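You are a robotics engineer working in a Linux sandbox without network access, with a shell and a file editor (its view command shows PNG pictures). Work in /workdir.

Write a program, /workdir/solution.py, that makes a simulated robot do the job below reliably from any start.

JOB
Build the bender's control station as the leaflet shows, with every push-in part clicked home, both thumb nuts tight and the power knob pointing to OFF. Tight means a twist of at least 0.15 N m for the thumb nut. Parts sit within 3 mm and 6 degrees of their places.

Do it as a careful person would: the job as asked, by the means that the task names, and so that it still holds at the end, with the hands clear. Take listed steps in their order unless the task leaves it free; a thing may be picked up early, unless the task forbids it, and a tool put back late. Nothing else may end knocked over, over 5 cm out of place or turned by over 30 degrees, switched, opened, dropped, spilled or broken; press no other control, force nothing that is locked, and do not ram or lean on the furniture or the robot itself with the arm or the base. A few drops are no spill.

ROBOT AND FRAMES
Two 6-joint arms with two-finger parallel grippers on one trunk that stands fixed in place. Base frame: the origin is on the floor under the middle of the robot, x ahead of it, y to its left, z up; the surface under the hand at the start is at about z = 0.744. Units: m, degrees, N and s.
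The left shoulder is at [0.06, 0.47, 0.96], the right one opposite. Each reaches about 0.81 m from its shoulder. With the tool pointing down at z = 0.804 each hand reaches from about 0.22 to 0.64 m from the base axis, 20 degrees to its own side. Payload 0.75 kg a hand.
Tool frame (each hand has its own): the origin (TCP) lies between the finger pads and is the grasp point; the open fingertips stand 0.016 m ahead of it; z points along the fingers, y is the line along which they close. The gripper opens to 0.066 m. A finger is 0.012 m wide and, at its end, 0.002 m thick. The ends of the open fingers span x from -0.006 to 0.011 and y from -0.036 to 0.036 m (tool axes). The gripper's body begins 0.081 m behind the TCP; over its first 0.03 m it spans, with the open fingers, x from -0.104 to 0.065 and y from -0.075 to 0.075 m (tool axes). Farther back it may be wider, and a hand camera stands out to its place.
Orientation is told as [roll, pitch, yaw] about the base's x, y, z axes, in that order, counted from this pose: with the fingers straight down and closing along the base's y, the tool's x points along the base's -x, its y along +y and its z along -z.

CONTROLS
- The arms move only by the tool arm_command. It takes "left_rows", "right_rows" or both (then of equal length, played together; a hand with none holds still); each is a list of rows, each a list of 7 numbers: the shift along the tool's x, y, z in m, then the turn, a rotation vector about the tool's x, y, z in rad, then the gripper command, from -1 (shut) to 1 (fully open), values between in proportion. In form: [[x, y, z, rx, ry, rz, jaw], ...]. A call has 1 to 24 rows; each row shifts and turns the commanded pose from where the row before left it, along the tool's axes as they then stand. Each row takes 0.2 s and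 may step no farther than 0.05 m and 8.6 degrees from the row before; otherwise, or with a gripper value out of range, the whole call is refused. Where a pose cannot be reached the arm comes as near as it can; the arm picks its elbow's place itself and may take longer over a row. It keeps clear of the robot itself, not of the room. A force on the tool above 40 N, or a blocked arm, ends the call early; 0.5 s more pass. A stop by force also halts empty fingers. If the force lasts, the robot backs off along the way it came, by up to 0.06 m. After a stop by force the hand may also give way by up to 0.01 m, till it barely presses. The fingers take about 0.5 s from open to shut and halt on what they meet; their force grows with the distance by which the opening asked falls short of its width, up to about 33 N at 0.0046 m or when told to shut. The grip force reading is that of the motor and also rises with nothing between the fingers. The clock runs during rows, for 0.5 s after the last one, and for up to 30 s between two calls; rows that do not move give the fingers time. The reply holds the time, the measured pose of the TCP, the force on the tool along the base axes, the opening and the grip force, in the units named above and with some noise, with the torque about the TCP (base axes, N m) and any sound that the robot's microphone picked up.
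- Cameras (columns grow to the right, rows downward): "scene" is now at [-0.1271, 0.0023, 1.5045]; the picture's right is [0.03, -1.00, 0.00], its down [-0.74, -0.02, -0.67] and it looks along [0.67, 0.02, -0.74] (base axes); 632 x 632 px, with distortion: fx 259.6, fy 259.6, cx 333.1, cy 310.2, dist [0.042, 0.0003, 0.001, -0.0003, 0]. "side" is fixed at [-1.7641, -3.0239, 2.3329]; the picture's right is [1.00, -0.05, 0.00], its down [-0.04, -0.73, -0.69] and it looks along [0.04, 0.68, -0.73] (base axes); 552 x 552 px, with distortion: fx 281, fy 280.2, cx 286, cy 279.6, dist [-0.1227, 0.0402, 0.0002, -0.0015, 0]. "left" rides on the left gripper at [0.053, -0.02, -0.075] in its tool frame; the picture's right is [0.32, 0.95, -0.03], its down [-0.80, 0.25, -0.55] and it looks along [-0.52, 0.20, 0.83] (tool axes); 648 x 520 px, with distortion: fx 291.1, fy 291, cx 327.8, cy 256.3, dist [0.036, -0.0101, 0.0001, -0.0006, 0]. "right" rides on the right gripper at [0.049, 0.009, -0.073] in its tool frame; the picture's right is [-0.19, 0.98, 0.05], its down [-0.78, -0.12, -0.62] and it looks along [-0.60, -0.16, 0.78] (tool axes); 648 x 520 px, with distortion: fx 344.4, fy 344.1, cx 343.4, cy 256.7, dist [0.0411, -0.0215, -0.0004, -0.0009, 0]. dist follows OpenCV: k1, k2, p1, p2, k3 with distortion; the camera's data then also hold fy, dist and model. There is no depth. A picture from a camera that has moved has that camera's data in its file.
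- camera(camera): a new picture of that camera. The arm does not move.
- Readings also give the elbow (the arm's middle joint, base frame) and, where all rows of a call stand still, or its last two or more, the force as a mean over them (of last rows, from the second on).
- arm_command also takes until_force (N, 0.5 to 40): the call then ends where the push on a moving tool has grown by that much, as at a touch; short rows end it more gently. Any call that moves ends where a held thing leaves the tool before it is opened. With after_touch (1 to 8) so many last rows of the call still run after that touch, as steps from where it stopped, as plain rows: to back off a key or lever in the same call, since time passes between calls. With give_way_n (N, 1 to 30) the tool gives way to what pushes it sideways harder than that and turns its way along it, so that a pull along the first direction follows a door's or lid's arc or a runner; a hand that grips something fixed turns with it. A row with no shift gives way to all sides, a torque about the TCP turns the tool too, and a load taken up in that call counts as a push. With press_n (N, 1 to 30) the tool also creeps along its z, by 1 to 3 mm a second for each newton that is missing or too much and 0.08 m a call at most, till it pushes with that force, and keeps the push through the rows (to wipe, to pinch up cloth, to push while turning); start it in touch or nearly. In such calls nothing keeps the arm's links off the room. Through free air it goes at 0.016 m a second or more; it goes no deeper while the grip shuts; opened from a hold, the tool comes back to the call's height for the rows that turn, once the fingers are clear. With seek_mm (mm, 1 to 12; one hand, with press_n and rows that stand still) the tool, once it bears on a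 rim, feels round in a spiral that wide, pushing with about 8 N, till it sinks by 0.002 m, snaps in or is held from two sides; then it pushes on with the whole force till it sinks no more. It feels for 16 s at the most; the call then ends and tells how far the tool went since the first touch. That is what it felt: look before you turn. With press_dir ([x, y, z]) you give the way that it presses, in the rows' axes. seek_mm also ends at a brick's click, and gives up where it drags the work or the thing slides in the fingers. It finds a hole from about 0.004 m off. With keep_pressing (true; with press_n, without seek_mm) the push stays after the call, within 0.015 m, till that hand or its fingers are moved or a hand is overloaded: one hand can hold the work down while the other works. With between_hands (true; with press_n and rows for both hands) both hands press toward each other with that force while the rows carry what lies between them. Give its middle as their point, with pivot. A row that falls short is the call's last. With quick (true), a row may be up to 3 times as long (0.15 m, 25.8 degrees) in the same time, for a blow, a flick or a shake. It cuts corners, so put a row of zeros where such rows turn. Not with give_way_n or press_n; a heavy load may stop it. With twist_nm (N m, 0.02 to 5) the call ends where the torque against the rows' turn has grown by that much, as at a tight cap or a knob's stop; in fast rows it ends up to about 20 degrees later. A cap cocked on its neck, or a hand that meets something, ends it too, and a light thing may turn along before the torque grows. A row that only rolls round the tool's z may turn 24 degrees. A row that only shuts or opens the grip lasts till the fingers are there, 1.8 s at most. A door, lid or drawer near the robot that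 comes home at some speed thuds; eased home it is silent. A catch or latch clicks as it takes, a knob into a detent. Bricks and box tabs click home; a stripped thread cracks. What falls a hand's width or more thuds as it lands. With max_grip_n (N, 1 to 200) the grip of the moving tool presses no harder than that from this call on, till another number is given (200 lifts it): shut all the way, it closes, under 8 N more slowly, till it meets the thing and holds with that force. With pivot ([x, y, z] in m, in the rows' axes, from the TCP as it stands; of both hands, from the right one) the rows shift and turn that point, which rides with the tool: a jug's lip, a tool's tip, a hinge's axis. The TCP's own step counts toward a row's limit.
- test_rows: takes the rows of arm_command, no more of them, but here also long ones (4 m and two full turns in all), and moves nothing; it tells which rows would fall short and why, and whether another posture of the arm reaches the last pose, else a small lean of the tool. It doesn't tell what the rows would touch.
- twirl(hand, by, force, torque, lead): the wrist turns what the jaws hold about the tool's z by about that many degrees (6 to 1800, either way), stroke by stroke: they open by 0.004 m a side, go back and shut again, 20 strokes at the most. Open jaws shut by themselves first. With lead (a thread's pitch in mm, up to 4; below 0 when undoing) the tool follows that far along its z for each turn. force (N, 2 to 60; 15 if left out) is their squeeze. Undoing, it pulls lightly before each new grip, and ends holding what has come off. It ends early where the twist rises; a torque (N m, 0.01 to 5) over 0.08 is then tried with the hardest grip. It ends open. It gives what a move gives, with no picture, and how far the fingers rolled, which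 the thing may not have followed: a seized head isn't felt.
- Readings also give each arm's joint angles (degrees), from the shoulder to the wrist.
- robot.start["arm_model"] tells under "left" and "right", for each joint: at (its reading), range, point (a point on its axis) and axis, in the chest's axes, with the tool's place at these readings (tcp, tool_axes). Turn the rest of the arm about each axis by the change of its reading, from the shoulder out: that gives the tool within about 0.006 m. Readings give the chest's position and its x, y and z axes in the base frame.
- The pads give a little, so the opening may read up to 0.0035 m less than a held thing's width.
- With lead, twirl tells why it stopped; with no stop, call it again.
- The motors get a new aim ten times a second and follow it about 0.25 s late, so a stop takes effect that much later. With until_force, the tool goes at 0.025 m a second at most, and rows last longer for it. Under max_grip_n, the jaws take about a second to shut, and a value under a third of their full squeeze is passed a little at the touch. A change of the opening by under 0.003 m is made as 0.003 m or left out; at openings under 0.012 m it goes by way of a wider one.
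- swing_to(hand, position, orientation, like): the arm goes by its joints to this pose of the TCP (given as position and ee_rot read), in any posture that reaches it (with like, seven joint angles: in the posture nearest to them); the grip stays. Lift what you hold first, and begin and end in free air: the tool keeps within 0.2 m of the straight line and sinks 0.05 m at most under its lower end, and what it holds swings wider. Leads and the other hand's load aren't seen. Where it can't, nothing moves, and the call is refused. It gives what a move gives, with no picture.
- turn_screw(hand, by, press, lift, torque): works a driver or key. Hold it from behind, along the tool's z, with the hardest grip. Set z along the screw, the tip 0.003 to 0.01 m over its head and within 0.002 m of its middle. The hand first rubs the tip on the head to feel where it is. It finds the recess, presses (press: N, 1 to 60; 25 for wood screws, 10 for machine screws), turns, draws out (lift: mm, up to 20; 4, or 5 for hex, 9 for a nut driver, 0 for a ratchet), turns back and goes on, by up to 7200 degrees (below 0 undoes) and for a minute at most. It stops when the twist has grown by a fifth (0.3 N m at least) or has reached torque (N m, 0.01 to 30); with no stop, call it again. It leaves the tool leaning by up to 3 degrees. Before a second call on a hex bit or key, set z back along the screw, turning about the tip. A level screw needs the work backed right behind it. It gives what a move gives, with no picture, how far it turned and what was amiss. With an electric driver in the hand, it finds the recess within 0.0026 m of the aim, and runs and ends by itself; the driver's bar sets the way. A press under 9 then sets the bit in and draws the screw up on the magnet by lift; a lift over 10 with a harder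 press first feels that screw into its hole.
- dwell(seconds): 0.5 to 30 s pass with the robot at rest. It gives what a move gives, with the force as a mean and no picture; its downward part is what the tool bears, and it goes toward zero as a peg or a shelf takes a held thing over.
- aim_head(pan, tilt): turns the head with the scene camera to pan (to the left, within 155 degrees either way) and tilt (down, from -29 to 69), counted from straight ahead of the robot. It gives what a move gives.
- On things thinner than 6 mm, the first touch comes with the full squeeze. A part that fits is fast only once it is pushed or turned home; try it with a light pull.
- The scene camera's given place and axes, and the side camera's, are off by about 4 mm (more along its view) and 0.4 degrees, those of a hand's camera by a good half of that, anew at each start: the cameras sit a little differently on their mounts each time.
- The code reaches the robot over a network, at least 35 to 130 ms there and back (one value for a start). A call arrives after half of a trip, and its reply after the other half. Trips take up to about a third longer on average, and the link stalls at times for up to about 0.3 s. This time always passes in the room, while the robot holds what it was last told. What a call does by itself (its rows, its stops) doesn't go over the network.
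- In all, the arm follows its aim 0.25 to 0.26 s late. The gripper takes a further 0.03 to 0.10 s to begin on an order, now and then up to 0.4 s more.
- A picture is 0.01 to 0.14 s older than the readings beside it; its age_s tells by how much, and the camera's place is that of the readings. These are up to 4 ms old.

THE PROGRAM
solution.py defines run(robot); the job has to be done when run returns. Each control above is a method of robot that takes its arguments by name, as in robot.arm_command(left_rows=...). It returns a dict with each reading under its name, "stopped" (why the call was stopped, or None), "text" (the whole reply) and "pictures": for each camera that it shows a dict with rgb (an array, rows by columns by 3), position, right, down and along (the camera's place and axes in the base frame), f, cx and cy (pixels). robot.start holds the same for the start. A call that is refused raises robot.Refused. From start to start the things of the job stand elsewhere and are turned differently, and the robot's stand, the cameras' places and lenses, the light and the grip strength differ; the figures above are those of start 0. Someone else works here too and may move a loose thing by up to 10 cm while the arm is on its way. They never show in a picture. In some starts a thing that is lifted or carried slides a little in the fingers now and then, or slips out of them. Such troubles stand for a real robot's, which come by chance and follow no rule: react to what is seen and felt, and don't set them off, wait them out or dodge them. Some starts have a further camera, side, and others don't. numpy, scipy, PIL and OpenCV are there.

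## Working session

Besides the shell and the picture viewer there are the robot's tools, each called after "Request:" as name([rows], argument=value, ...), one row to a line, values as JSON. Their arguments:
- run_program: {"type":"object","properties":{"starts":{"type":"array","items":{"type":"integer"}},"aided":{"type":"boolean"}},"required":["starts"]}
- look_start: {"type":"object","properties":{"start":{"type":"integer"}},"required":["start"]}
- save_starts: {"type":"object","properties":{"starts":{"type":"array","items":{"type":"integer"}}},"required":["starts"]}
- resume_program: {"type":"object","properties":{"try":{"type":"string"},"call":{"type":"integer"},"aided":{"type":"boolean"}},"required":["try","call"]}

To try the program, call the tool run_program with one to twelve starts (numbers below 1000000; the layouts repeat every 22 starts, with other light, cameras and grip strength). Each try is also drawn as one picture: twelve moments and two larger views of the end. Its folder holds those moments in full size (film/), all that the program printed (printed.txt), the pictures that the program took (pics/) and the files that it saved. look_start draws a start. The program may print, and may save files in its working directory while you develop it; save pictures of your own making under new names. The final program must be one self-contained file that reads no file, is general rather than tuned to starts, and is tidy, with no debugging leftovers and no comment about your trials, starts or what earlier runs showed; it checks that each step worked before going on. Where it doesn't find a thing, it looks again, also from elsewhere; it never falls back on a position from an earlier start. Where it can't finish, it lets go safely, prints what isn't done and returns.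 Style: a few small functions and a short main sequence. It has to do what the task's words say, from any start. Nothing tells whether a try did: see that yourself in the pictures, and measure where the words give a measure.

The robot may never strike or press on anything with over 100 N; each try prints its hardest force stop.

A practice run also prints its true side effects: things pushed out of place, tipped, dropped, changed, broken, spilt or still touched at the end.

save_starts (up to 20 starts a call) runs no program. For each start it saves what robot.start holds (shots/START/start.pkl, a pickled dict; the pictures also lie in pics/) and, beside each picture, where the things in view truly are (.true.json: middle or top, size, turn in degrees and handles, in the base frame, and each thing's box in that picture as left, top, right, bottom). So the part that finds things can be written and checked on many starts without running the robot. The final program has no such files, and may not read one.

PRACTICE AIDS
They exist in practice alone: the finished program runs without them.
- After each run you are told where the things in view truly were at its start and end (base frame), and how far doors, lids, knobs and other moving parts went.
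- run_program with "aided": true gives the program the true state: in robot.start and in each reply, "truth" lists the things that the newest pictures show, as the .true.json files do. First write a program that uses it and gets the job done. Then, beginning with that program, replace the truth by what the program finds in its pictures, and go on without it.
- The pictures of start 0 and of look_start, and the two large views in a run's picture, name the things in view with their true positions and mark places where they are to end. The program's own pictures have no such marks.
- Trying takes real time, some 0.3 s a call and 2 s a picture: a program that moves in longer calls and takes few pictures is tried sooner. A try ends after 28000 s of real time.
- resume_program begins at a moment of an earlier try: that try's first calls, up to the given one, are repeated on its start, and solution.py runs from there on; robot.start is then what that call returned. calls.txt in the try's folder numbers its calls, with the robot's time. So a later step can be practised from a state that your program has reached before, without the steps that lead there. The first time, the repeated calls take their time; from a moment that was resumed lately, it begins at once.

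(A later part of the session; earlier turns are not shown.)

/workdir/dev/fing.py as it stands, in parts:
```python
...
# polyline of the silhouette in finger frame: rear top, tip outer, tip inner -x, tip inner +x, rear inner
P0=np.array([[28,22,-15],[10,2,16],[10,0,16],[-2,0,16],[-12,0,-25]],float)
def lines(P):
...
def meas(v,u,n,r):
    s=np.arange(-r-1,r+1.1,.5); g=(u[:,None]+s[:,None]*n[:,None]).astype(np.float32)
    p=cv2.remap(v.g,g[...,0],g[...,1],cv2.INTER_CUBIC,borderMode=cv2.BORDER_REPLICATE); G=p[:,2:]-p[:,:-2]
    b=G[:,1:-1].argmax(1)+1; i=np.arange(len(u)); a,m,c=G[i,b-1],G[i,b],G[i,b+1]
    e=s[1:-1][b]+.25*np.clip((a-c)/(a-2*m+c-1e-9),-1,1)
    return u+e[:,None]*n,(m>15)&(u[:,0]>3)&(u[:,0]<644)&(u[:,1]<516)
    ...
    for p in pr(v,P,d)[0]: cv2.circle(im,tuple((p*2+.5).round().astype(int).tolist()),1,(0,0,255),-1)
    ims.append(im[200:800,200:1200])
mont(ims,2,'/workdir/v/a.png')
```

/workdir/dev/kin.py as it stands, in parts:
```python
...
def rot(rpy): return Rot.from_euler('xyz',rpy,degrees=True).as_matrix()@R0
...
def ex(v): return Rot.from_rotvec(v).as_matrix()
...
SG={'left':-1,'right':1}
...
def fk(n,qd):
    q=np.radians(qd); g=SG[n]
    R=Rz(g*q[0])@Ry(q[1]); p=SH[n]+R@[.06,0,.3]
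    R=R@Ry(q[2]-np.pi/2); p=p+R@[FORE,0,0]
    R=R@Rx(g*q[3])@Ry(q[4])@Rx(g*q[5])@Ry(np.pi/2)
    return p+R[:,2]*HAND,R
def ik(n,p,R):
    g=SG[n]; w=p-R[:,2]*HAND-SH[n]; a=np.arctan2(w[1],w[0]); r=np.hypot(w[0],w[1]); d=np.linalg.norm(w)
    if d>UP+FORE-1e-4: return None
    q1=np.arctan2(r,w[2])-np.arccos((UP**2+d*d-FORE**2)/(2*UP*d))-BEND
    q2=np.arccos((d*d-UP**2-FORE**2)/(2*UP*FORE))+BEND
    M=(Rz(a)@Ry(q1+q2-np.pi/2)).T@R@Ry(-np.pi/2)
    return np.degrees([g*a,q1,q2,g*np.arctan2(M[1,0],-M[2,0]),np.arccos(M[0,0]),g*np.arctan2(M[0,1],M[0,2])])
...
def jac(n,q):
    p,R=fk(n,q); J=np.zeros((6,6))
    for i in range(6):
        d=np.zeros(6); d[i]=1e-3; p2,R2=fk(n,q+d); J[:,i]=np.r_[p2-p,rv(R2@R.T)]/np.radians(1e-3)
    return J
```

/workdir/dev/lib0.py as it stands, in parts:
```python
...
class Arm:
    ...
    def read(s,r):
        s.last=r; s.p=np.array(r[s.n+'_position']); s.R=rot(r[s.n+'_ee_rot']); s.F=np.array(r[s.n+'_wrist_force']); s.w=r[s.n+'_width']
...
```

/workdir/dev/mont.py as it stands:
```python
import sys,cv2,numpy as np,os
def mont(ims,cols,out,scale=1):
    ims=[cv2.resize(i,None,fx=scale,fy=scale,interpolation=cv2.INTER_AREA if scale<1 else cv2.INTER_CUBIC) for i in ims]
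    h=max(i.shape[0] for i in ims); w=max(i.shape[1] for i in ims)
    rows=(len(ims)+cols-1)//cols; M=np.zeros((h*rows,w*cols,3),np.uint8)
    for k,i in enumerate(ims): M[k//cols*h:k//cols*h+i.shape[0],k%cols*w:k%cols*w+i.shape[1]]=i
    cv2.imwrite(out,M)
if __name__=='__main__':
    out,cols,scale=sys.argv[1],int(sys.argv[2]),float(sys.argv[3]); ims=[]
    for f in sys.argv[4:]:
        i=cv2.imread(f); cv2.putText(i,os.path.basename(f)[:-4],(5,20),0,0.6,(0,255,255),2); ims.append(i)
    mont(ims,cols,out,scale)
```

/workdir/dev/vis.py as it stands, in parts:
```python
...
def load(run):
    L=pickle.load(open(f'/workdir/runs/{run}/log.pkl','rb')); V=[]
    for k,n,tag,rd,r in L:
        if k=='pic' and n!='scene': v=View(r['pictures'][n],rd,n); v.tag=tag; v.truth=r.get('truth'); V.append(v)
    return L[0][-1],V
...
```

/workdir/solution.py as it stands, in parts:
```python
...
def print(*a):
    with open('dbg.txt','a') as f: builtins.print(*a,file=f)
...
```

View /workdir/v/a.png

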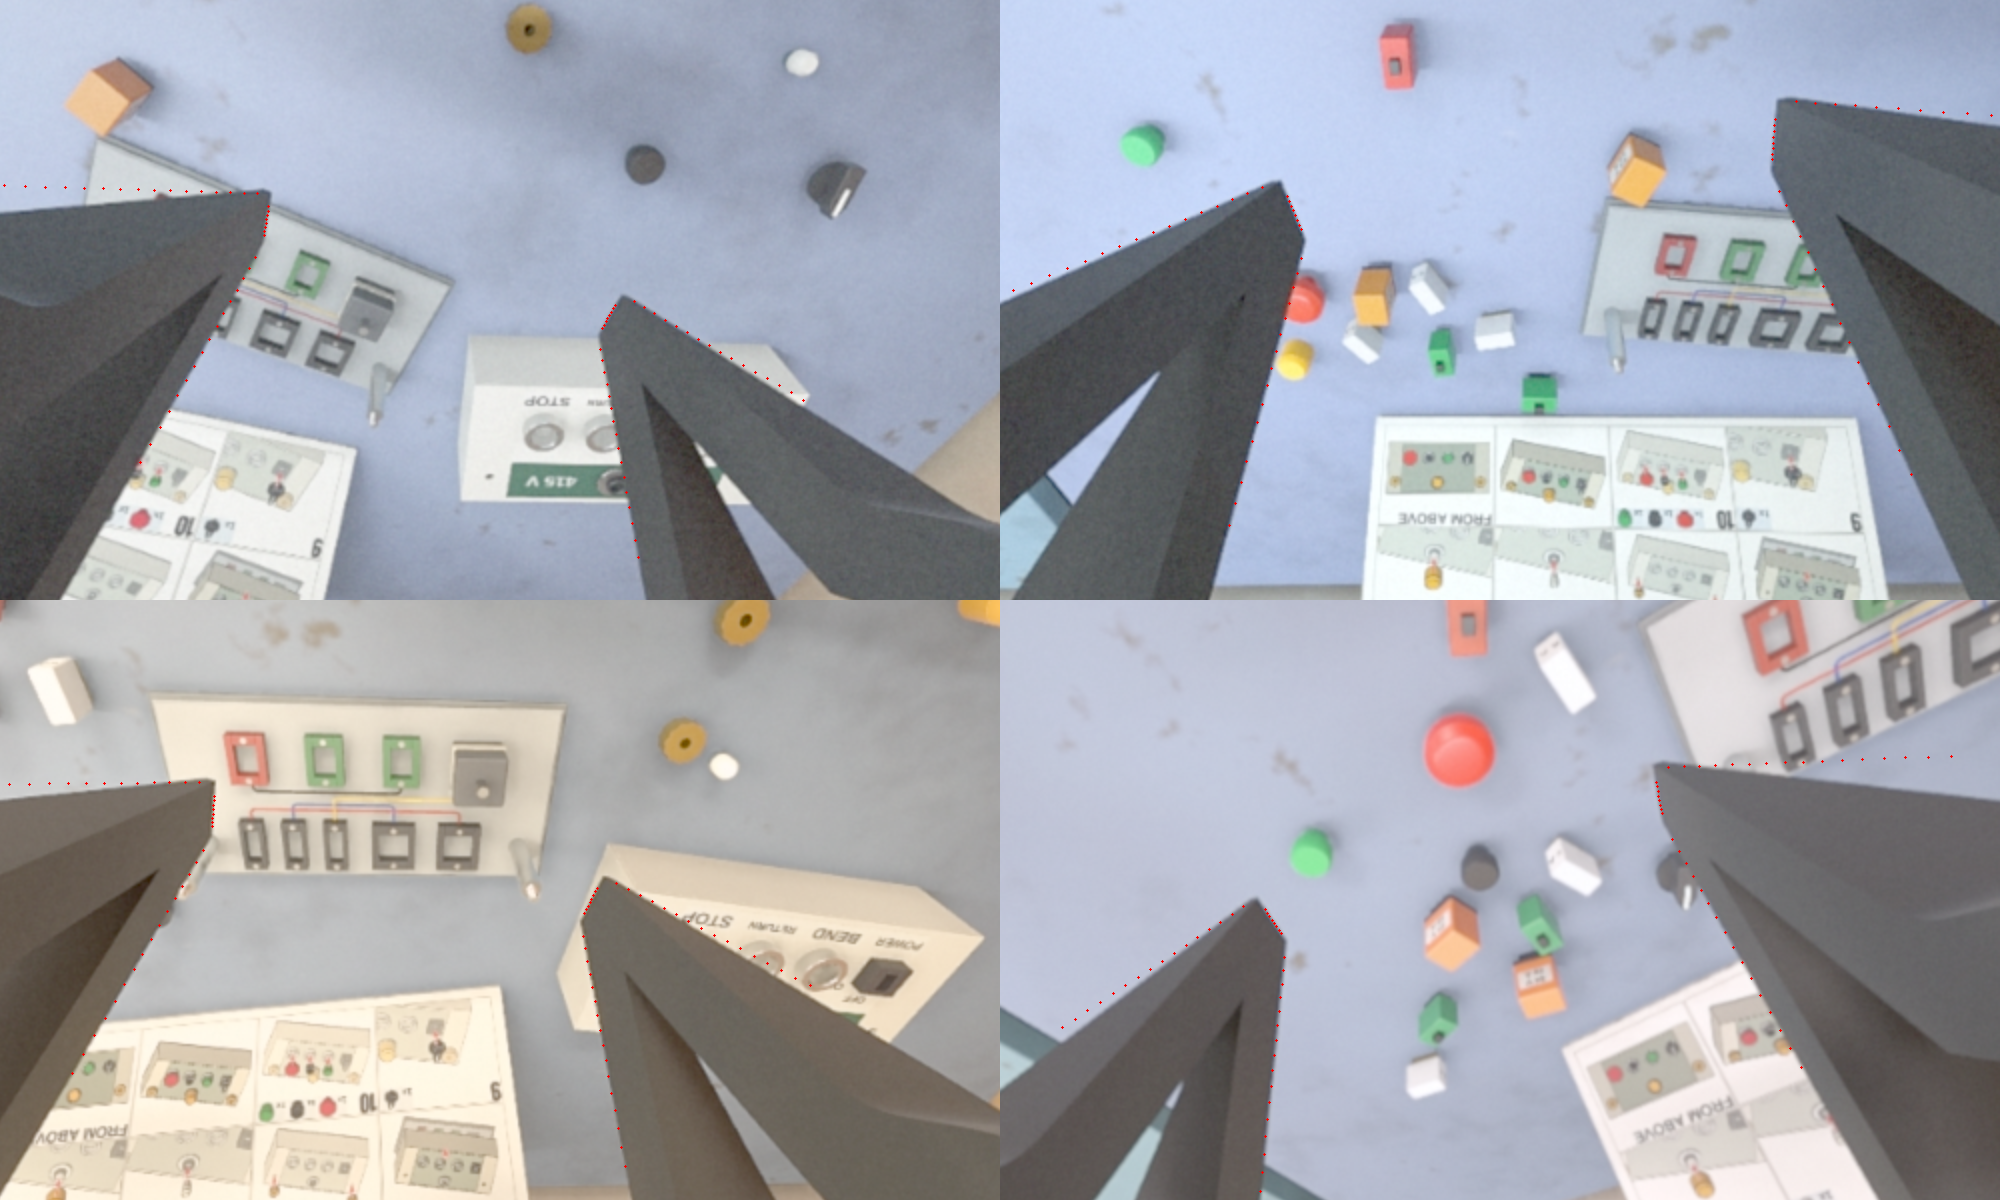

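```bash
cd /workdir/dev; sed -i 's/G=p\[:,2:\]-p\[:,:-2\]/G=p[:,:-2]-p[:,2:]/; s/\[28,22,-15\]/[16,18,-20]/' fing.py; OMP_NUM_THREADS=1 python3 fing.py
```

```text
30 7.771046333432418 [[18.45, 17.89, -19.56], [11.39, 1.84, 16.2], [8.12, 1.93, 14.29], [1.19, -2.78, 20.05], [-14.67, -1.54, -24.09]]
20 5.446122442318311 [[18.76, 18.3, -19.31], [11.28, 2.39, 16.44], [10.35, -1.07, 16.63], [-3.0, -3.32, 17.09], [-13.88, -1.77, -24.53]]
10 2.952502426312451 [[19.16, 17.83, -19.37], [10.98, 2.62, 16.49], [10.21, -1.24, 15.91], [-3.09, -3.71, 16.01], [-14.89, -1.48, -24.26]]
5 1.5625840426128716 [[19.24, 17.66, -19.41], [11.24, 2.24, 16.38], [10.14, -0.96, 16.48], [-3.02, -3.75, 14.39], [-15.27, -1.28, -24.04]]
3 0.8404394809557545 [[19.01, 18.22, -19.23], [10.96, 3.33, 16.77], [10.25, -1.18, 16.01], [-2.59, -3.91, 14.02], [-15.15, -1.34, -24.05]]
3 0.7394673921885178 [[18.85, 18.67, -19.05], [10.91, 3.2, 16.71], [10.29, -1.19, 15.62], [-2.93, -3.75, 14.3], [-14.86, -1.49, -24.18]]
[-0.0055  0.1219 -0.0085] [1.8267 1.9835 1.4715]
[2.0248 1.6848 1.5629] [6.5182 4.6852 5.1499]
[ 43.6607 -21.117  -75.543 ] [ 57.255   -8.8603 -68.9225] [ 45.2593   7.8765 -73.0575] [ 55.328   20.6898 -67.234 ]
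```

```bash
cd /workdir/dev; sed -i 's/G=p\[:,:-2\]-p\[:,2:\]/G=p[:,2:]-p[:,:-2]/; s/ims.append(im\[200:800,200:1200\])/ims.append(im[250:750,200:1100])/' fing.py; OMP_NUM_THREADS=1 python3 fing.py
```

```text
30 0.4414970581106532 [[15.9, 18.11, -19.99], [8.78, 2.17, 15.84], [10.0, -0.28, 15.73], [-0.81, -0.28, 15.46], [-14.58, 3.38, -23.76]]
20 0.2608263830258414 [[15.98, 17.85, -20.07], [8.83, 2.04, 15.78], [10.01, -0.32, 15.4], [-0.5, -0.45, 15.3], [-14.61, 3.46, -23.7]]
10 0.2107868498665918 [[16.01, 17.76, -20.1], [8.84, 2.0, 15.77], [10.01, -0.37, 15.31], [-0.47, -0.45, 15.26], [-14.6, 3.46, -23.71]]
5 0.19842673774952493 [[16.03, 17.73, -20.12], [8.84, 2.0, 15.76], [10.0, -0.38, 15.29], [-0.47, -0.44, 15.27], [-14.59, 3.46, -23.72]]
3 0.18325903942638042 [[16.03, 17.73, -20.11], [8.83, 2.01, 15.77], [10.0, -0.38, 15.29], [-0.47, -0.44, 15.29], [-14.59, 3.46, -23.72]]
3 0.1743307540918812 [[16.03, 17.75, -20.11], [8.84, 2.01, 15.77], [10.0, -0.39, 15.3], [-0.47, -0.44, 15.29], [-14.58, 3.46, -23.72]]
[0.0471 0.1616 0.0108] [1.9075 1.8822 2.6867]
[1.7359 1.4759 3.0194] [4.654  3.1387 6.6494]
[ 43.6607 -21.117  -75.543 ] [ 57.255   -8.8603 -68.9225] [ 45.2593   7.8765 -73.0575] [ 55.328   20.6898 -67.234 ]
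```

View /workdir/v/a.png

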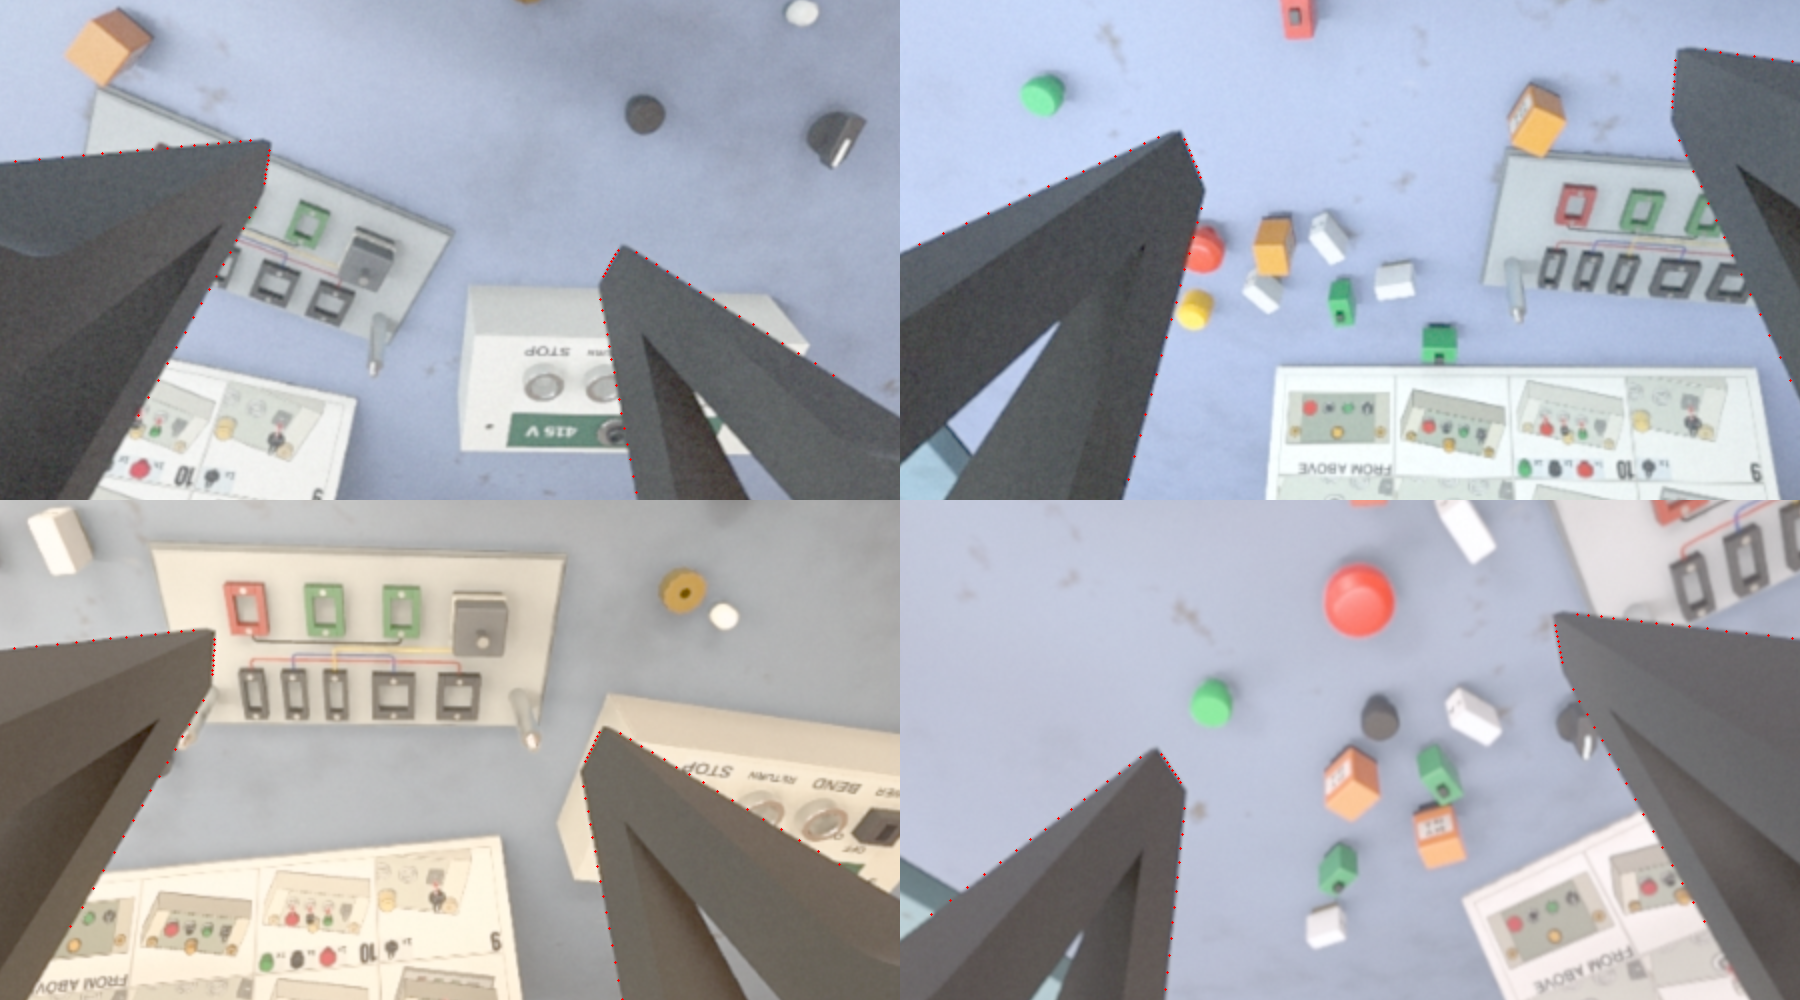

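```bash
cd /workdir/dev; cat ../solution.py | sed -n '/^def run/,$p'; cat > /tmp/g.py <<'E'
import sys; sys.path.insert(0,'/workdir/dev')
from kin import *
for s in (1,8,15,19):
    L=pickle.load(open(f'/workdir/runs/006_start{s}/log.pkl','rb')); st=L[0][-1]
    for n in('left','right'):
        p=np.array(st[n+'_position']);R=rot(st[n+'_ee_rot']); X=[]
        for k,nn,rows,kw,r in L:
            if k!='cmd' or nn!=n: continue
            Q=[ik(n,p,R)]
            for row in rows: p=p+R@row[:3]; R=R@ex(row[3:6]); Q.append(ik(n,p,R))
            if r['stopped'] or 'reach' in r['text'] or any(q is None for q in Q): break
            q=ik(n,np.array(r[n+'_position']),rot(r[n+'_ee_rot']))
            d=np.diff(Q,axis=0); d=d[abs(d).sum(1)>0]
            if len(d): X.append(np.r_[q,q-Q[-1],np.where((abs(d[-2:].sum(0))>3)&(abs(d[-1])>.5),np.sign(d[-1]),0)])
        X=np.array(X)
        if len(X)<20: continue
        q=np.radians(X[:,:6]); o=f'{s} {n} {len(X)}'
        hand=np.array([np.dot(fk(n,x[:6])[1][:2,2],[np.cos(SG[n]*a),np.sin(SG[n]*a)]) for x,a in zip(X,q[:,0])])
        G=[None,np.sin(q[:,1]+BEND),np.sin(q[:,1]+q[:,2])-1,np.sin(q[:,3])*np.sin(q[:,4]),hand,None]
        for j in range(6):
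            m=X[:,12+j]!=0; sg=X[m,12+j]; A=np.c_[np.ones(m.sum()),sg] if G[j] is None else np.c_[np.ones(m.sum()),sg,G[j][m],G[j][m]*sg]
            c=np.linalg.lstsq(A,X[m,6+j],rcond=None)[0]; o+=f' | {c.round(2)} {np.std(X[m,6+j]-A@c):.2f}'
        print(o)
E
OMP_NUM_THREADS=1 python3 /tmp/g.py
```

```text
def run(robot):
    LOG.append(('start',None,None,None,robot.start))
    L=Arm(robot,'left'); L.lean([0.3,0.4,1.0],0)
    a=Arm(robot,'right'); n='right'; D=[]
    def rec(tag): D.append((tag,a.last['time'],ik(n,a.cp,a.cR),ik(n,a.p,a.R),a.p,a.last.get(n+'_mean force',a.F),a.last[n+'_torque'],a.cp))
    a.lean([0.32,0.0,0.85],10); a.grip(-1); q=ik(n,a.cp,a.cR); st=np.array([.05,.2,.15,.1,.1,.1])
    for sg in(1,-1,1):
        for i in range(20):
            q=q+sg*st; a.go(*fk(n,q)); rec('step')
        for i in range(4): a.go(a.cp,still=6); rec('wait')
    for j in range(6):
        for sg in(-1,1):
            q[j]+=sg*4; a.go(*fk(n,q)); rec('big%d'%j)
            for i in range(3): a.go(a.cp); rec('w')
    a.lean([0.32,0.0,0.80],10)
    for i in range(40):
        r=a.go(a.cp-[0,0,.003],still=3); rec('down')
        if r['stopped'] or a.F[2]>28: break
    for i in range(20):
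        r=a.go(a.cp+[0,0,.005],still=3); rec('up')
    pickle.dump(D,open('D.pkl','wb'))
    dump()
1 left 59 | [-0.26 -0.07] 0.20 | [ 0.44 -0.54  0.26 -0.7 ] 0.31 | [-0.1  -0.42  0.54 -0.3 ] 0.35 | [ 0.8  -0.07  0.04 -0.87] 0.60 | [ 0.32 -0.08  0.67  0.27] 0.32 | [-0.49 -0.19] 0.49
1 right 34 | [-0.17 -0.01] 0.43 | [-0.02 -0.36  0.63 -0.95] 0.29 | [ 0.24 -0.58  1.61 -3.89] 0.47 | [-0.26 -0.11  0.52  0.05] 0.14 | [ 0.18 -0.49 -0.13  0.35] 0.39 | [-0.08 -0.1 ] 0.40
8 left 38 | [-0.08 -0.08] 0.15 | [ 0.16 -0.58  0.8  -1.  ] 0.23 | [ 0.05 -0.31 -2.19  2.23] 0.31 | [-0.36 -0.24  1.12 -0.03] 0.48 | [-0.02 -0.2   0.42 -0.04] 0.25 | [ 0.16 -0.12] 0.31
8 right 34 | [ 0.08 -0.16] 0.13 | [ 0.16 -0.97  1.88 -0.31] 0.22 | [ 0.25 -0.31 -2.21  2.28] 0.51 | [-1.16 -0.16 -0.67  0.1 ] 0.19 | [ 0.03 -0.15 -0.04  0.06] 0.25 | [ 0.23 -0.27] 0.26
15 right 34 | [-0.07 -0.11] 0.26 | [ 0.09 -0.64  0.86 -0.55] 0.30 | [-0.11 -0.32 -3.97  3.63] 0.51 | [-0.42 -0.09 -0.16  0.64] 0.32 | [ 0.24 -0.22 -0.51 -0.07] 0.37 | [ 0.12 -0.18] 0.36
19 left 59 | [-0.16 -0.12] 0.15 | [-0.06 -0.21  1.02 -1.44] 0.30 | [ 0.14 -0.33 -0.71  0.26] 0.35 | [ 0.63 -0.06  0.9   0.11] 0.57 | [-0.31  0.04  1.49 -1.09] 0.32 | [-0.46 -0.1 ] 0.51
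19 right 34 | [ 0.13 -0.14] 0.12 | [ 0.13 -0.89  2.05 -0.71] 0.19 | [ 0.42 -0.72 -1.47 -4.17] 0.34 | [-1.09 -0.05 -1.06  0.2 ] 0.22 | [ 0.3  -0.68 -0.77  1.09] 0.29 | [ 0.35 -0.23] 0.29
```

```bash
cd /workdir/dev; cat > /tmp/g.py <<'E'
import sys; sys.path.insert(0,'/workdir/dev')
from kin import *
D=pickle.load(open('/workdir/runs/007_start0/D.pkl','rb'))
np.set_printoptions(precision=2)
for tag,t,qc,q,p,F,Tq,cp in D:
    if tag in('down','up'):
        J=jac('right',q); print(tag,(p*1e3).round(1),'e',q-qc,'tau',J.T@np.r_[F,Tq],np.round(F,1))
E
OMP_NUM_THREADS=1 python3 /tmp/g.py | head -30
```

```text
down [319.    0.5 799.8] e [ 0.09 -0.18 -0.29  0.1   0.67  0.07] tau [0.07 0.28 1.33 0.09 0.95 0.05] [-2.2 -3.7  1. ]
down [320.1   1.3 799.4] e [ 0.03 -0.4  -0.41  0.11  0.71  0.  ] tau [ 0.16 -0.39  0.24  0.04  0.39 -0.01] [-1.  -1.2  1.4]
down [319.9   1.3 795.7] e [ 0.05 -0.35 -0.35  0.11  0.6   0.02] tau [ 0.   -0.4   0.27  0.01  0.43  0.01] [-0.8 -1.4  1.5]
down [320.2   1.7 793.4] e [ 0.03 -0.34 -0.52  0.14  0.76 -0.11] tau [-0.02 -0.19  0.47  0.05  0.5   0.04] [-1.  -1.7  1.2]
down [320.4   2.2 791.5] e [ 0.05 -0.42 -0.59  0.11  0.82  0.02] tau [ 0.11 -0.54  0.12  0.06  0.35  0.02] [-0.9 -1.1  1.7]
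down [320.6   2.3 788.2] e [ 0.03 -0.37 -0.64  0.11  0.81  0.  ] tau [ 0.11 -0.8  -0.26  0.07  0.16  0.02] [-0.4 -0.2  1.9]
down [320.7   2.5 785.6] e [ 0.03 -0.43 -0.59  0.11  0.72  0.  ] tau [-0.04 -0.85 -0.36  0.04  0.11  0.05] [-0.1 -0.1  1.9]
down [321.1   3.4 783.2] e [ 0.04 -0.49 -0.57  0.11  0.46  0.01] tau [-0.04 -1.2  -1.1   0.03 -0.33  0.01] [1.  1.7 1.8]
down [321.1   3.  779.2] e [ 0.02 -0.35 -0.66  0.12  0.61 -0.01] tau [ 0.15 -0.7  -0.49  0.07 -0.02  0.02] [0.1 0.8 1.4]
down [321.3   3.1 776.2] e [ 0.01 -0.32 -0.71  0.12  0.63 -0.03] tau [ 0.05 -0.83 -0.51  0.05 -0.02  0.02] [0.2 0.5 1.6]
down [321.3   2.9 773. ] e [-0.01 -0.34 -0.64  0.13  0.57 -0.04] tau [ 0.   -0.61 -0.41  0.03 -0.02 -0.  ] [0.3 0.5 1.2]
down [321.2   3.  769.2] e [ 0.01 -0.25 -0.63  0.12  0.48 -0.03] tau [-0.08 -0.81 -0.52  0.02 -0.02  0.01] [0.4 0.5 1.6]
down [321.3   3.3 767.2] e [ 0.02 -0.32 -0.73  0.12  0.65 -0.02] tau [-0.03 -1.08 -0.84  0.01 -0.17  0.01] [0.7 1.2 1.8]
down [321.    2.8 762.4] e [ 0.01 -0.17 -0.64  0.15  0.51 -0.14] tau [-0.04 -0.63 -0.16  0.06  0.2   0.07] [-0.2 -0.2  1.6]
down [321.3   3.3 760.4] e [ 0.01 -0.24 -0.71  0.15  0.55 -0.15] tau [ 0.17 -0.9  -0.44  0.07  0.06  0.02] [-0.2  0.3  1.9]
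down [321.5   3.5 760.3] e [ 0.01 -0.58 -0.67  0.13  0.75 -0.03] tau [ 0.17 -4.4  -1.7   0.07  0.32  0.01] [-1.1 -1.4  9.4]
down [321.5   3.5 760.3] e [ 0.01 -0.94 -0.64  0.13  1.08 -0.03] tau [-0.01 -4.37 -0.66 -0.01  1.06 -0.02] [-2.7 -5.  10.8]
down [321.6   3.5 760.3] e [-0.   -1.29 -0.62  0.13  1.41 -0.05] tau [-0.18 -5.14 -0.08  0.01  1.72  0.04] [-4.3 -8.3 13.6]
down [321.6   3.5 760.3] e [-0.01 -1.65 -0.58  0.16  1.73 -0.17] tau [-0.28 -6.82  0.5  -0.08  2.69  0.01] [ -6.7 -13.2  18.9]
down [321.7   3.5 760.2] e [-0.02 -1.99 -0.56  0.16  2.05 -0.18] tau [-0.34 -7.87  0.8  -0.    3.27  0.08] [ -8.2 -15.8  22.2]
down [321.8   3.6 760.2] e [-0.02 -2.39 -0.44  0.16  2.22 -0.19] tau [-0.38 -9.34  1.29 -0.06  4.11  0.04] [-10.3 -20.   26.8]
down [323.7   3.  760.3] e [-0.13 -2.8  -0.28 -0.21  2.28 -0.13] tau [ -0.67 -10.65   1.22  -0.23   4.14  -0.04] [-11.4 -23.2  29.5]
up [323.6   3.  760.3] e [-0.16 -2.2  -0.35 -0.06  1.75 -0.27] tau [-0.   -1.02 -1.18 -0.01 -0.6  -0.01] [1.1 2.  0.8]
up [321.5   1.4 760.4] e [-0.12 -1.61 -0.54  0.18  2.14 -0.29] tau [-0.08 -0.27 -1.13 -0.07 -0.81 -0.04] [ 1.9  3.  -1.1]
up [319.7  -1.5 760.5] e [-0.1  -1.13 -0.49  0.17  2.52 -0.26] tau [ 0.19  0.99  0.28 -0.02 -0.2  -0.05] [ 0.1  0.7 -2.4]
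up [319.8  -1.  764.7] e [-0.08 -0.99 -0.57  0.17  2.36 -0.24] tau [ 0.05  0.81 -0.25 -0.02 -0.52 -0.03] [ 1.1  2.  -2.6]
up [320.1  -0.6 771.3] e [-0.09 -1.17 -0.55  0.17  2.32 -0.25] tau [ 0.05  0.6  -0.76 -0.01 -0.79 -0.02] [ 1.8  3.5 -2.7]
up [320.1  -0.7 776.6] e [-0.09 -1.19 -0.57  0.17  2.36 -0.25] tau [ 0.    0.57 -0.7  -0.01 -0.78  0.01] [ 1.7  3.1 -2.6]
up [319.1  -2.1 779.2] e [-0.07 -0.94 -0.59  0.16  2.63 -0.22] tau [ 0.14  1.22  0.53  0.04 -0.1   0.01] [-0.1  0.3 -2.6]
up [319.5  -1.6 784.4] e [-0.12 -0.83 -0.85  0.3   2.78 -0.36] tau [ 0.02  1.57  0.95 -0.05  0.07 -0.03] [-0.4 -0.6 -3. ]
```

```bash
mkdir -p /workdir/src; cd /workdir/src; cat > p1_geo.py <<'E'
"""Builds the bender's control station with two soft arms and their hand cameras.

Lengths are in millimetres, angles in radians, poses are 4 x 4 matrices in the base frame.
"""
import itertools

import cv2
import numpy as np
from scipy.spatial import ConvexHull
from scipy.spatial.transform import Rotation

# ---------------------------------------------------------------- geometry

DEG = np.pi / 180
X, Y, Z = 0, 1, 2
inv, norm = np.linalg.inv, np.linalg.norm


class Failed(Exception):
    """A step did not work."""


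def pose(rot=np.eye(3), at=(0, 0, 0)):
    out = np.zeros(np.broadcast_shapes(np.shape(rot)[:-2], np.shape(at)[:-1]) + (4, 4))
    out[..., :3, :3], out[..., :3, 3], out[..., 3, 3] = rot, at, 1
    return out


def shift(x=0, y=0, z=0):
    return pose(at=np.stack(np.broadcast_arrays(x, y, z), -1))


def turn(axis, angle):
    out = np.tile(np.eye(4), np.shape(angle) + (1, 1))
    i, j = (axis + 1) % 3, (axis + 2) % 3
    out[..., i, i] = out[..., j, j] = np.cos(angle)
    out[..., j, i], out[..., i, j] = np.sin(angle), -np.sin(angle)
    return out


def apply(T, points):
    return np.asarray(points, float) @ np.swapaxes(T[..., :3, :3], -1, -2) + (T[..., None, :3, 3] if T.ndim > 2 else T[:3, 3])


def twist(T):
    return np.concatenate([T[..., :3, 3], Rotation.from_matrix(T[..., :3, :3]).as_rotvec()], -1)


def nudge(v):
    return pose(Rotation.from_rotvec(v[..., 3:]).as_matrix(), v[..., :3])


def blend(a, b, share):
    """Poses on the straight way from a to b."""
    return a @ nudge(np.multiply.outer(share, twist(inv(a) @ b)))


def flat(x, y, z, yaw):
    return shift(x, y, z) @ turn(Z, yaw)


def yaw_of(T):
    return np.arctan2(T[..., 1, 0], T[..., 0, 0])


def wrap(angle):
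    return (angle + np.pi) % (2 * np.pi) - np.pi


def unit(v):
    return v / (norm(v, axis=-1, keepdims=True) + 1e-12)


# ---------------------------------------------------------------- kinematics

DOWN = pose(np.diag([-1.0, 1, -1]))
HANDED = {"left": -1, "right": 1}
SHOULDER = {"left": np.array([60, 470, 960.1]), "right": np.array([60, -470, 960.1])}
UPPER, CRANK, FOREARM, HAND = np.hypot(300, 60), np.arctan2(60, 300), 299.6, 199.5
JOINT_LOW = np.array([-100, -70, 24, -100, 14, -172]) * DEG
JOINT_HIGH = np.array([100, 66, 160, 100, 121, 172]) * DEG


def forward(side, q):
    g, q = HANDED[side], np.moveaxis(q, -1, 0)
    elbow = pose(at=SHOULDER[side]) @ turn(Z, g * q[0]) @ turn(Y, q[1]) @ shift(60, 0, 300)
    wrist = elbow @ turn(Y, q[2] - np.pi / 2) @ shift(FOREARM)
    return wrist @ turn(X, g * q[3]) @ turn(Y, q[4]) @ turn(X, g * q[5]) @ turn(Y, np.pi / 2) @ shift(z=HAND)


def inverse(side, T):
    g, w = HANDED[side], T[..., :3, 3] - HAND * T[..., :3, 2] - SHOULDER[side]
    bearing, d = np.arctan2(w[..., 1], w[..., 0]), norm(w, axis=-1)
    lift = np.arccos(np.clip((UPPER**2 + d * d - FOREARM**2) / (2 * UPPER * d), -1, 1))
    shoulder = np.arccos(w[..., 2] / d) - lift - CRANK
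    elbow = np.arccos(np.clip((d * d - UPPER**2 - FOREARM**2) / (2 * UPPER * FOREARM), -1, 1)) + CRANK
    M = turn(Y, np.pi / 2 - shoulder - elbow) @ turn(Z, -bearing) @ T @ turn(Y, -np.pi / 2)
    return np.stack([g * bearing, shoulder, elbow, g * np.arctan2(M[..., 1, 0], -M[..., 2, 0]),
                     np.arccos(np.clip(M[..., 0, 0], -1, 1)), g * np.arctan2(M[..., 0, 1], M[..., 0, 2])], -1)


def slack(q):
    """How far the joints are inside their working ranges."""
    return np.minimum(q - JOINT_LOW, JOINT_HIGH - q).min(-1)


def jacobian(side, q, point=(0, 0, 0)):
    T = forward(side, q + np.r_[np.zeros((1, 6)), 1e-5 * np.eye(6)]) @ pose(at=point)
    return np.c_[T[1:, :3, 3] - T[0, :3, 3], twist(T[1:] @ inv(T[0]))[:, 3:]].T / 1e-5


def leaning(at, bearing, lean, spin=0):
    """A tool pose whose fingers lean toward the bearing."""
    return pose(at=at) @ turn(Z, bearing) @ turn(Y, -lean) @ DOWN @ turn(Z, spin)

E
cat > /tmp/t.py <<'E'
exec(open('/workdir/src/p1_geo.py').read())
import pickle,time
st=pickle.load(open('/workdir/shots/0/start.pkl','rb'))
print(st['text'][:1500])
for n in HANDED:
    T=pose(Rotation.from_euler('xyz',st[n+'_ee_rot'],degrees=True).as_matrix(),np.array(st[n+'_position'])*1e3)@DOWN
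    q=inverse(n,T); print(q/DEG,abs(forward(n,q)-T).max())
L=pickle.load(open('/workdir/runs/007_start0/log.pkl','rb'))
print([l[-1]['text'] for l in L if l[-1].get('stopped')][0])
for s in range(8):
    st=pickle.load(open(f'/workdir/shots/{s}/start.pkl','rb')); print([st[k] for k in('left_position','left_ee_rot','right_position','right_ee_rot')])
E
python3 /tmp/t.py
```

```text
time: 0.0
left_position: [0.3443, 0.0857, 1.0406]
left_ee_rot: [0.7, 0.5, 0.0]
left_wrist_force: [-0.1, -0.2, -0.5]
left_torque: [0.04, -0.03, -0.01]
left_width: 0.0659
left_gripper_force: 0.0
left_joint angles: [53.5, 25.6, 0.0, 57.7, 0.0, 97.7, 53.5]
left_elbow: [0.169, 0.3229, 1.205]
right_position: [0.2599, -0.1296, 1.0916]
right_ee_rot: [-0.7, 0.4, 0.1]
right_wrist_force: [-1.0, -0.4, 0.0]
right_torque: [0.03, -0.02, -0.02]
right_width: 0.0659
right_gripper_force: 0.0
right_joint angles: [59.6, 8.0, 0.0, 73.9, 0.0, 99.0, 59.5]
right_elbow: [0.1111, -0.3831, 1.2489]
chest position: [-0.0, 0.0001, 0.9601]
chest axes: [[1.0, 0.0, 0.0], [0.0, 1.0, 0.0], [0.0, 0.0, 1.0]]
head pan, tilt: [1.7, 47.6]
[ 5.35124213e+01  2.55441034e+01  5.77136832e+01 -1.44124848e-02
  9.76023198e+01  5.35075675e+01] 8.526512829121202e-14
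[ 5.95819097e+01  7.95588687e+00  7.39521487e+01 -1.10321662e-02
  9.88981114e+01  5.94778365e+01] 5.684341886080802e-14
time: 149.1
left_position: [0.3, 0.3988, 0.9981]
left_ee_rot: [-0.6, 0.5, -16.2]
left_wrist_force: [0.1, -0.1, -0.6]
left_mean force: [2.83, -1.18, 1.58]
left_torque: [-0.04, -0.09, 0.02]
left_width: 0.0659
left_gripper_force: 0.1
left_joint angles: [16.0, -18.8, 0.0, 121.4, 0.6, 78.0, -0.4]
left_elbow: [0.0209, 0.481, 1.2631]
right_position: [0.3237, 0.003, 0.7603]
right_ee_rot: [-0.2, -10.8, 61.2]
right_wrist_force: [1.8, 2.7, 2.0]
right_mean force: [-11.43, -23.17, 29.54]
right_torque: [-0.18, 0.06, 0.03]
right_width: 0.0
right_gripper_force: 0.1
right_joint angles: [60.9, 45.9, 0.0, 78.6, -0.1, 44.8, -0.2]
right_elbow: [0.1852, -0.246, 1.1258]
right joints allow a turn about the tool's z of: [170.0, -170.0]
chest position: [-0.0, 0.0001, 0.9601]
chest axes: [[1.0, 0.0001, 0.0], [-0.0001, 1.0, 0.0], [0.0, 0.0, 1.0]]
head pan, tilt: [1.7, 47.6]
stops so far: 1, the hardest at 40 N
stopped in row 3 (right hand): the force on the tool passed its limit at 40 N (the readings are from after the stop); the commanded pose is now the measured one
[[0.3443, 0.0857, 1.0406], [0.7, 0.5, 0.0], [0.2599, -0.1296, 1.0916], [-0.7, 0.4, 0.1]]
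[[0.3231, 0.1455, 1.0514], [0.6, 0.5, -0.1], [0.3431, -0.0855, 1.0186], [-0.8, 0.5, 0.0]]
[[0.3519, 0.0377, 1.0055], [0.8, 0.5, -0.1], [0.3835, -0.3672, 1.0833], [-0.1, 0.6, 0.1]]
[[0.3479, 0.0644, 0.9674], [0.6, 0.5, -0.1], [0.3784, -0.2449, 1.0587], [-0.5, 0.6, 0.0]]
[[0.3607, 0.2126, 1.0343], [0.5, 0.5, 0.0], [0.3432, -0.0861, 0.9711], [-0.8, 0.4, 0.0]]
[[0.3486, 0.0609, 0.9903], [0.8, 0.5, -0.1], [0.424, -0.3726, 0.9968], [-0.3, 0.7, 0.0]]
[[0.3379, 0.1061, 1.0075], [0.7, 0.6, -0.1], [0.311, -0.1699, 1.0759], [-0.4, 0.4, 0.1]]
[[0.3538, 0.0099, 0.9869], [0.8, 0.5, -0.1], [0.4093, -0.3461, 1.0507], [-0.2, 0.6, 0.0]]
```

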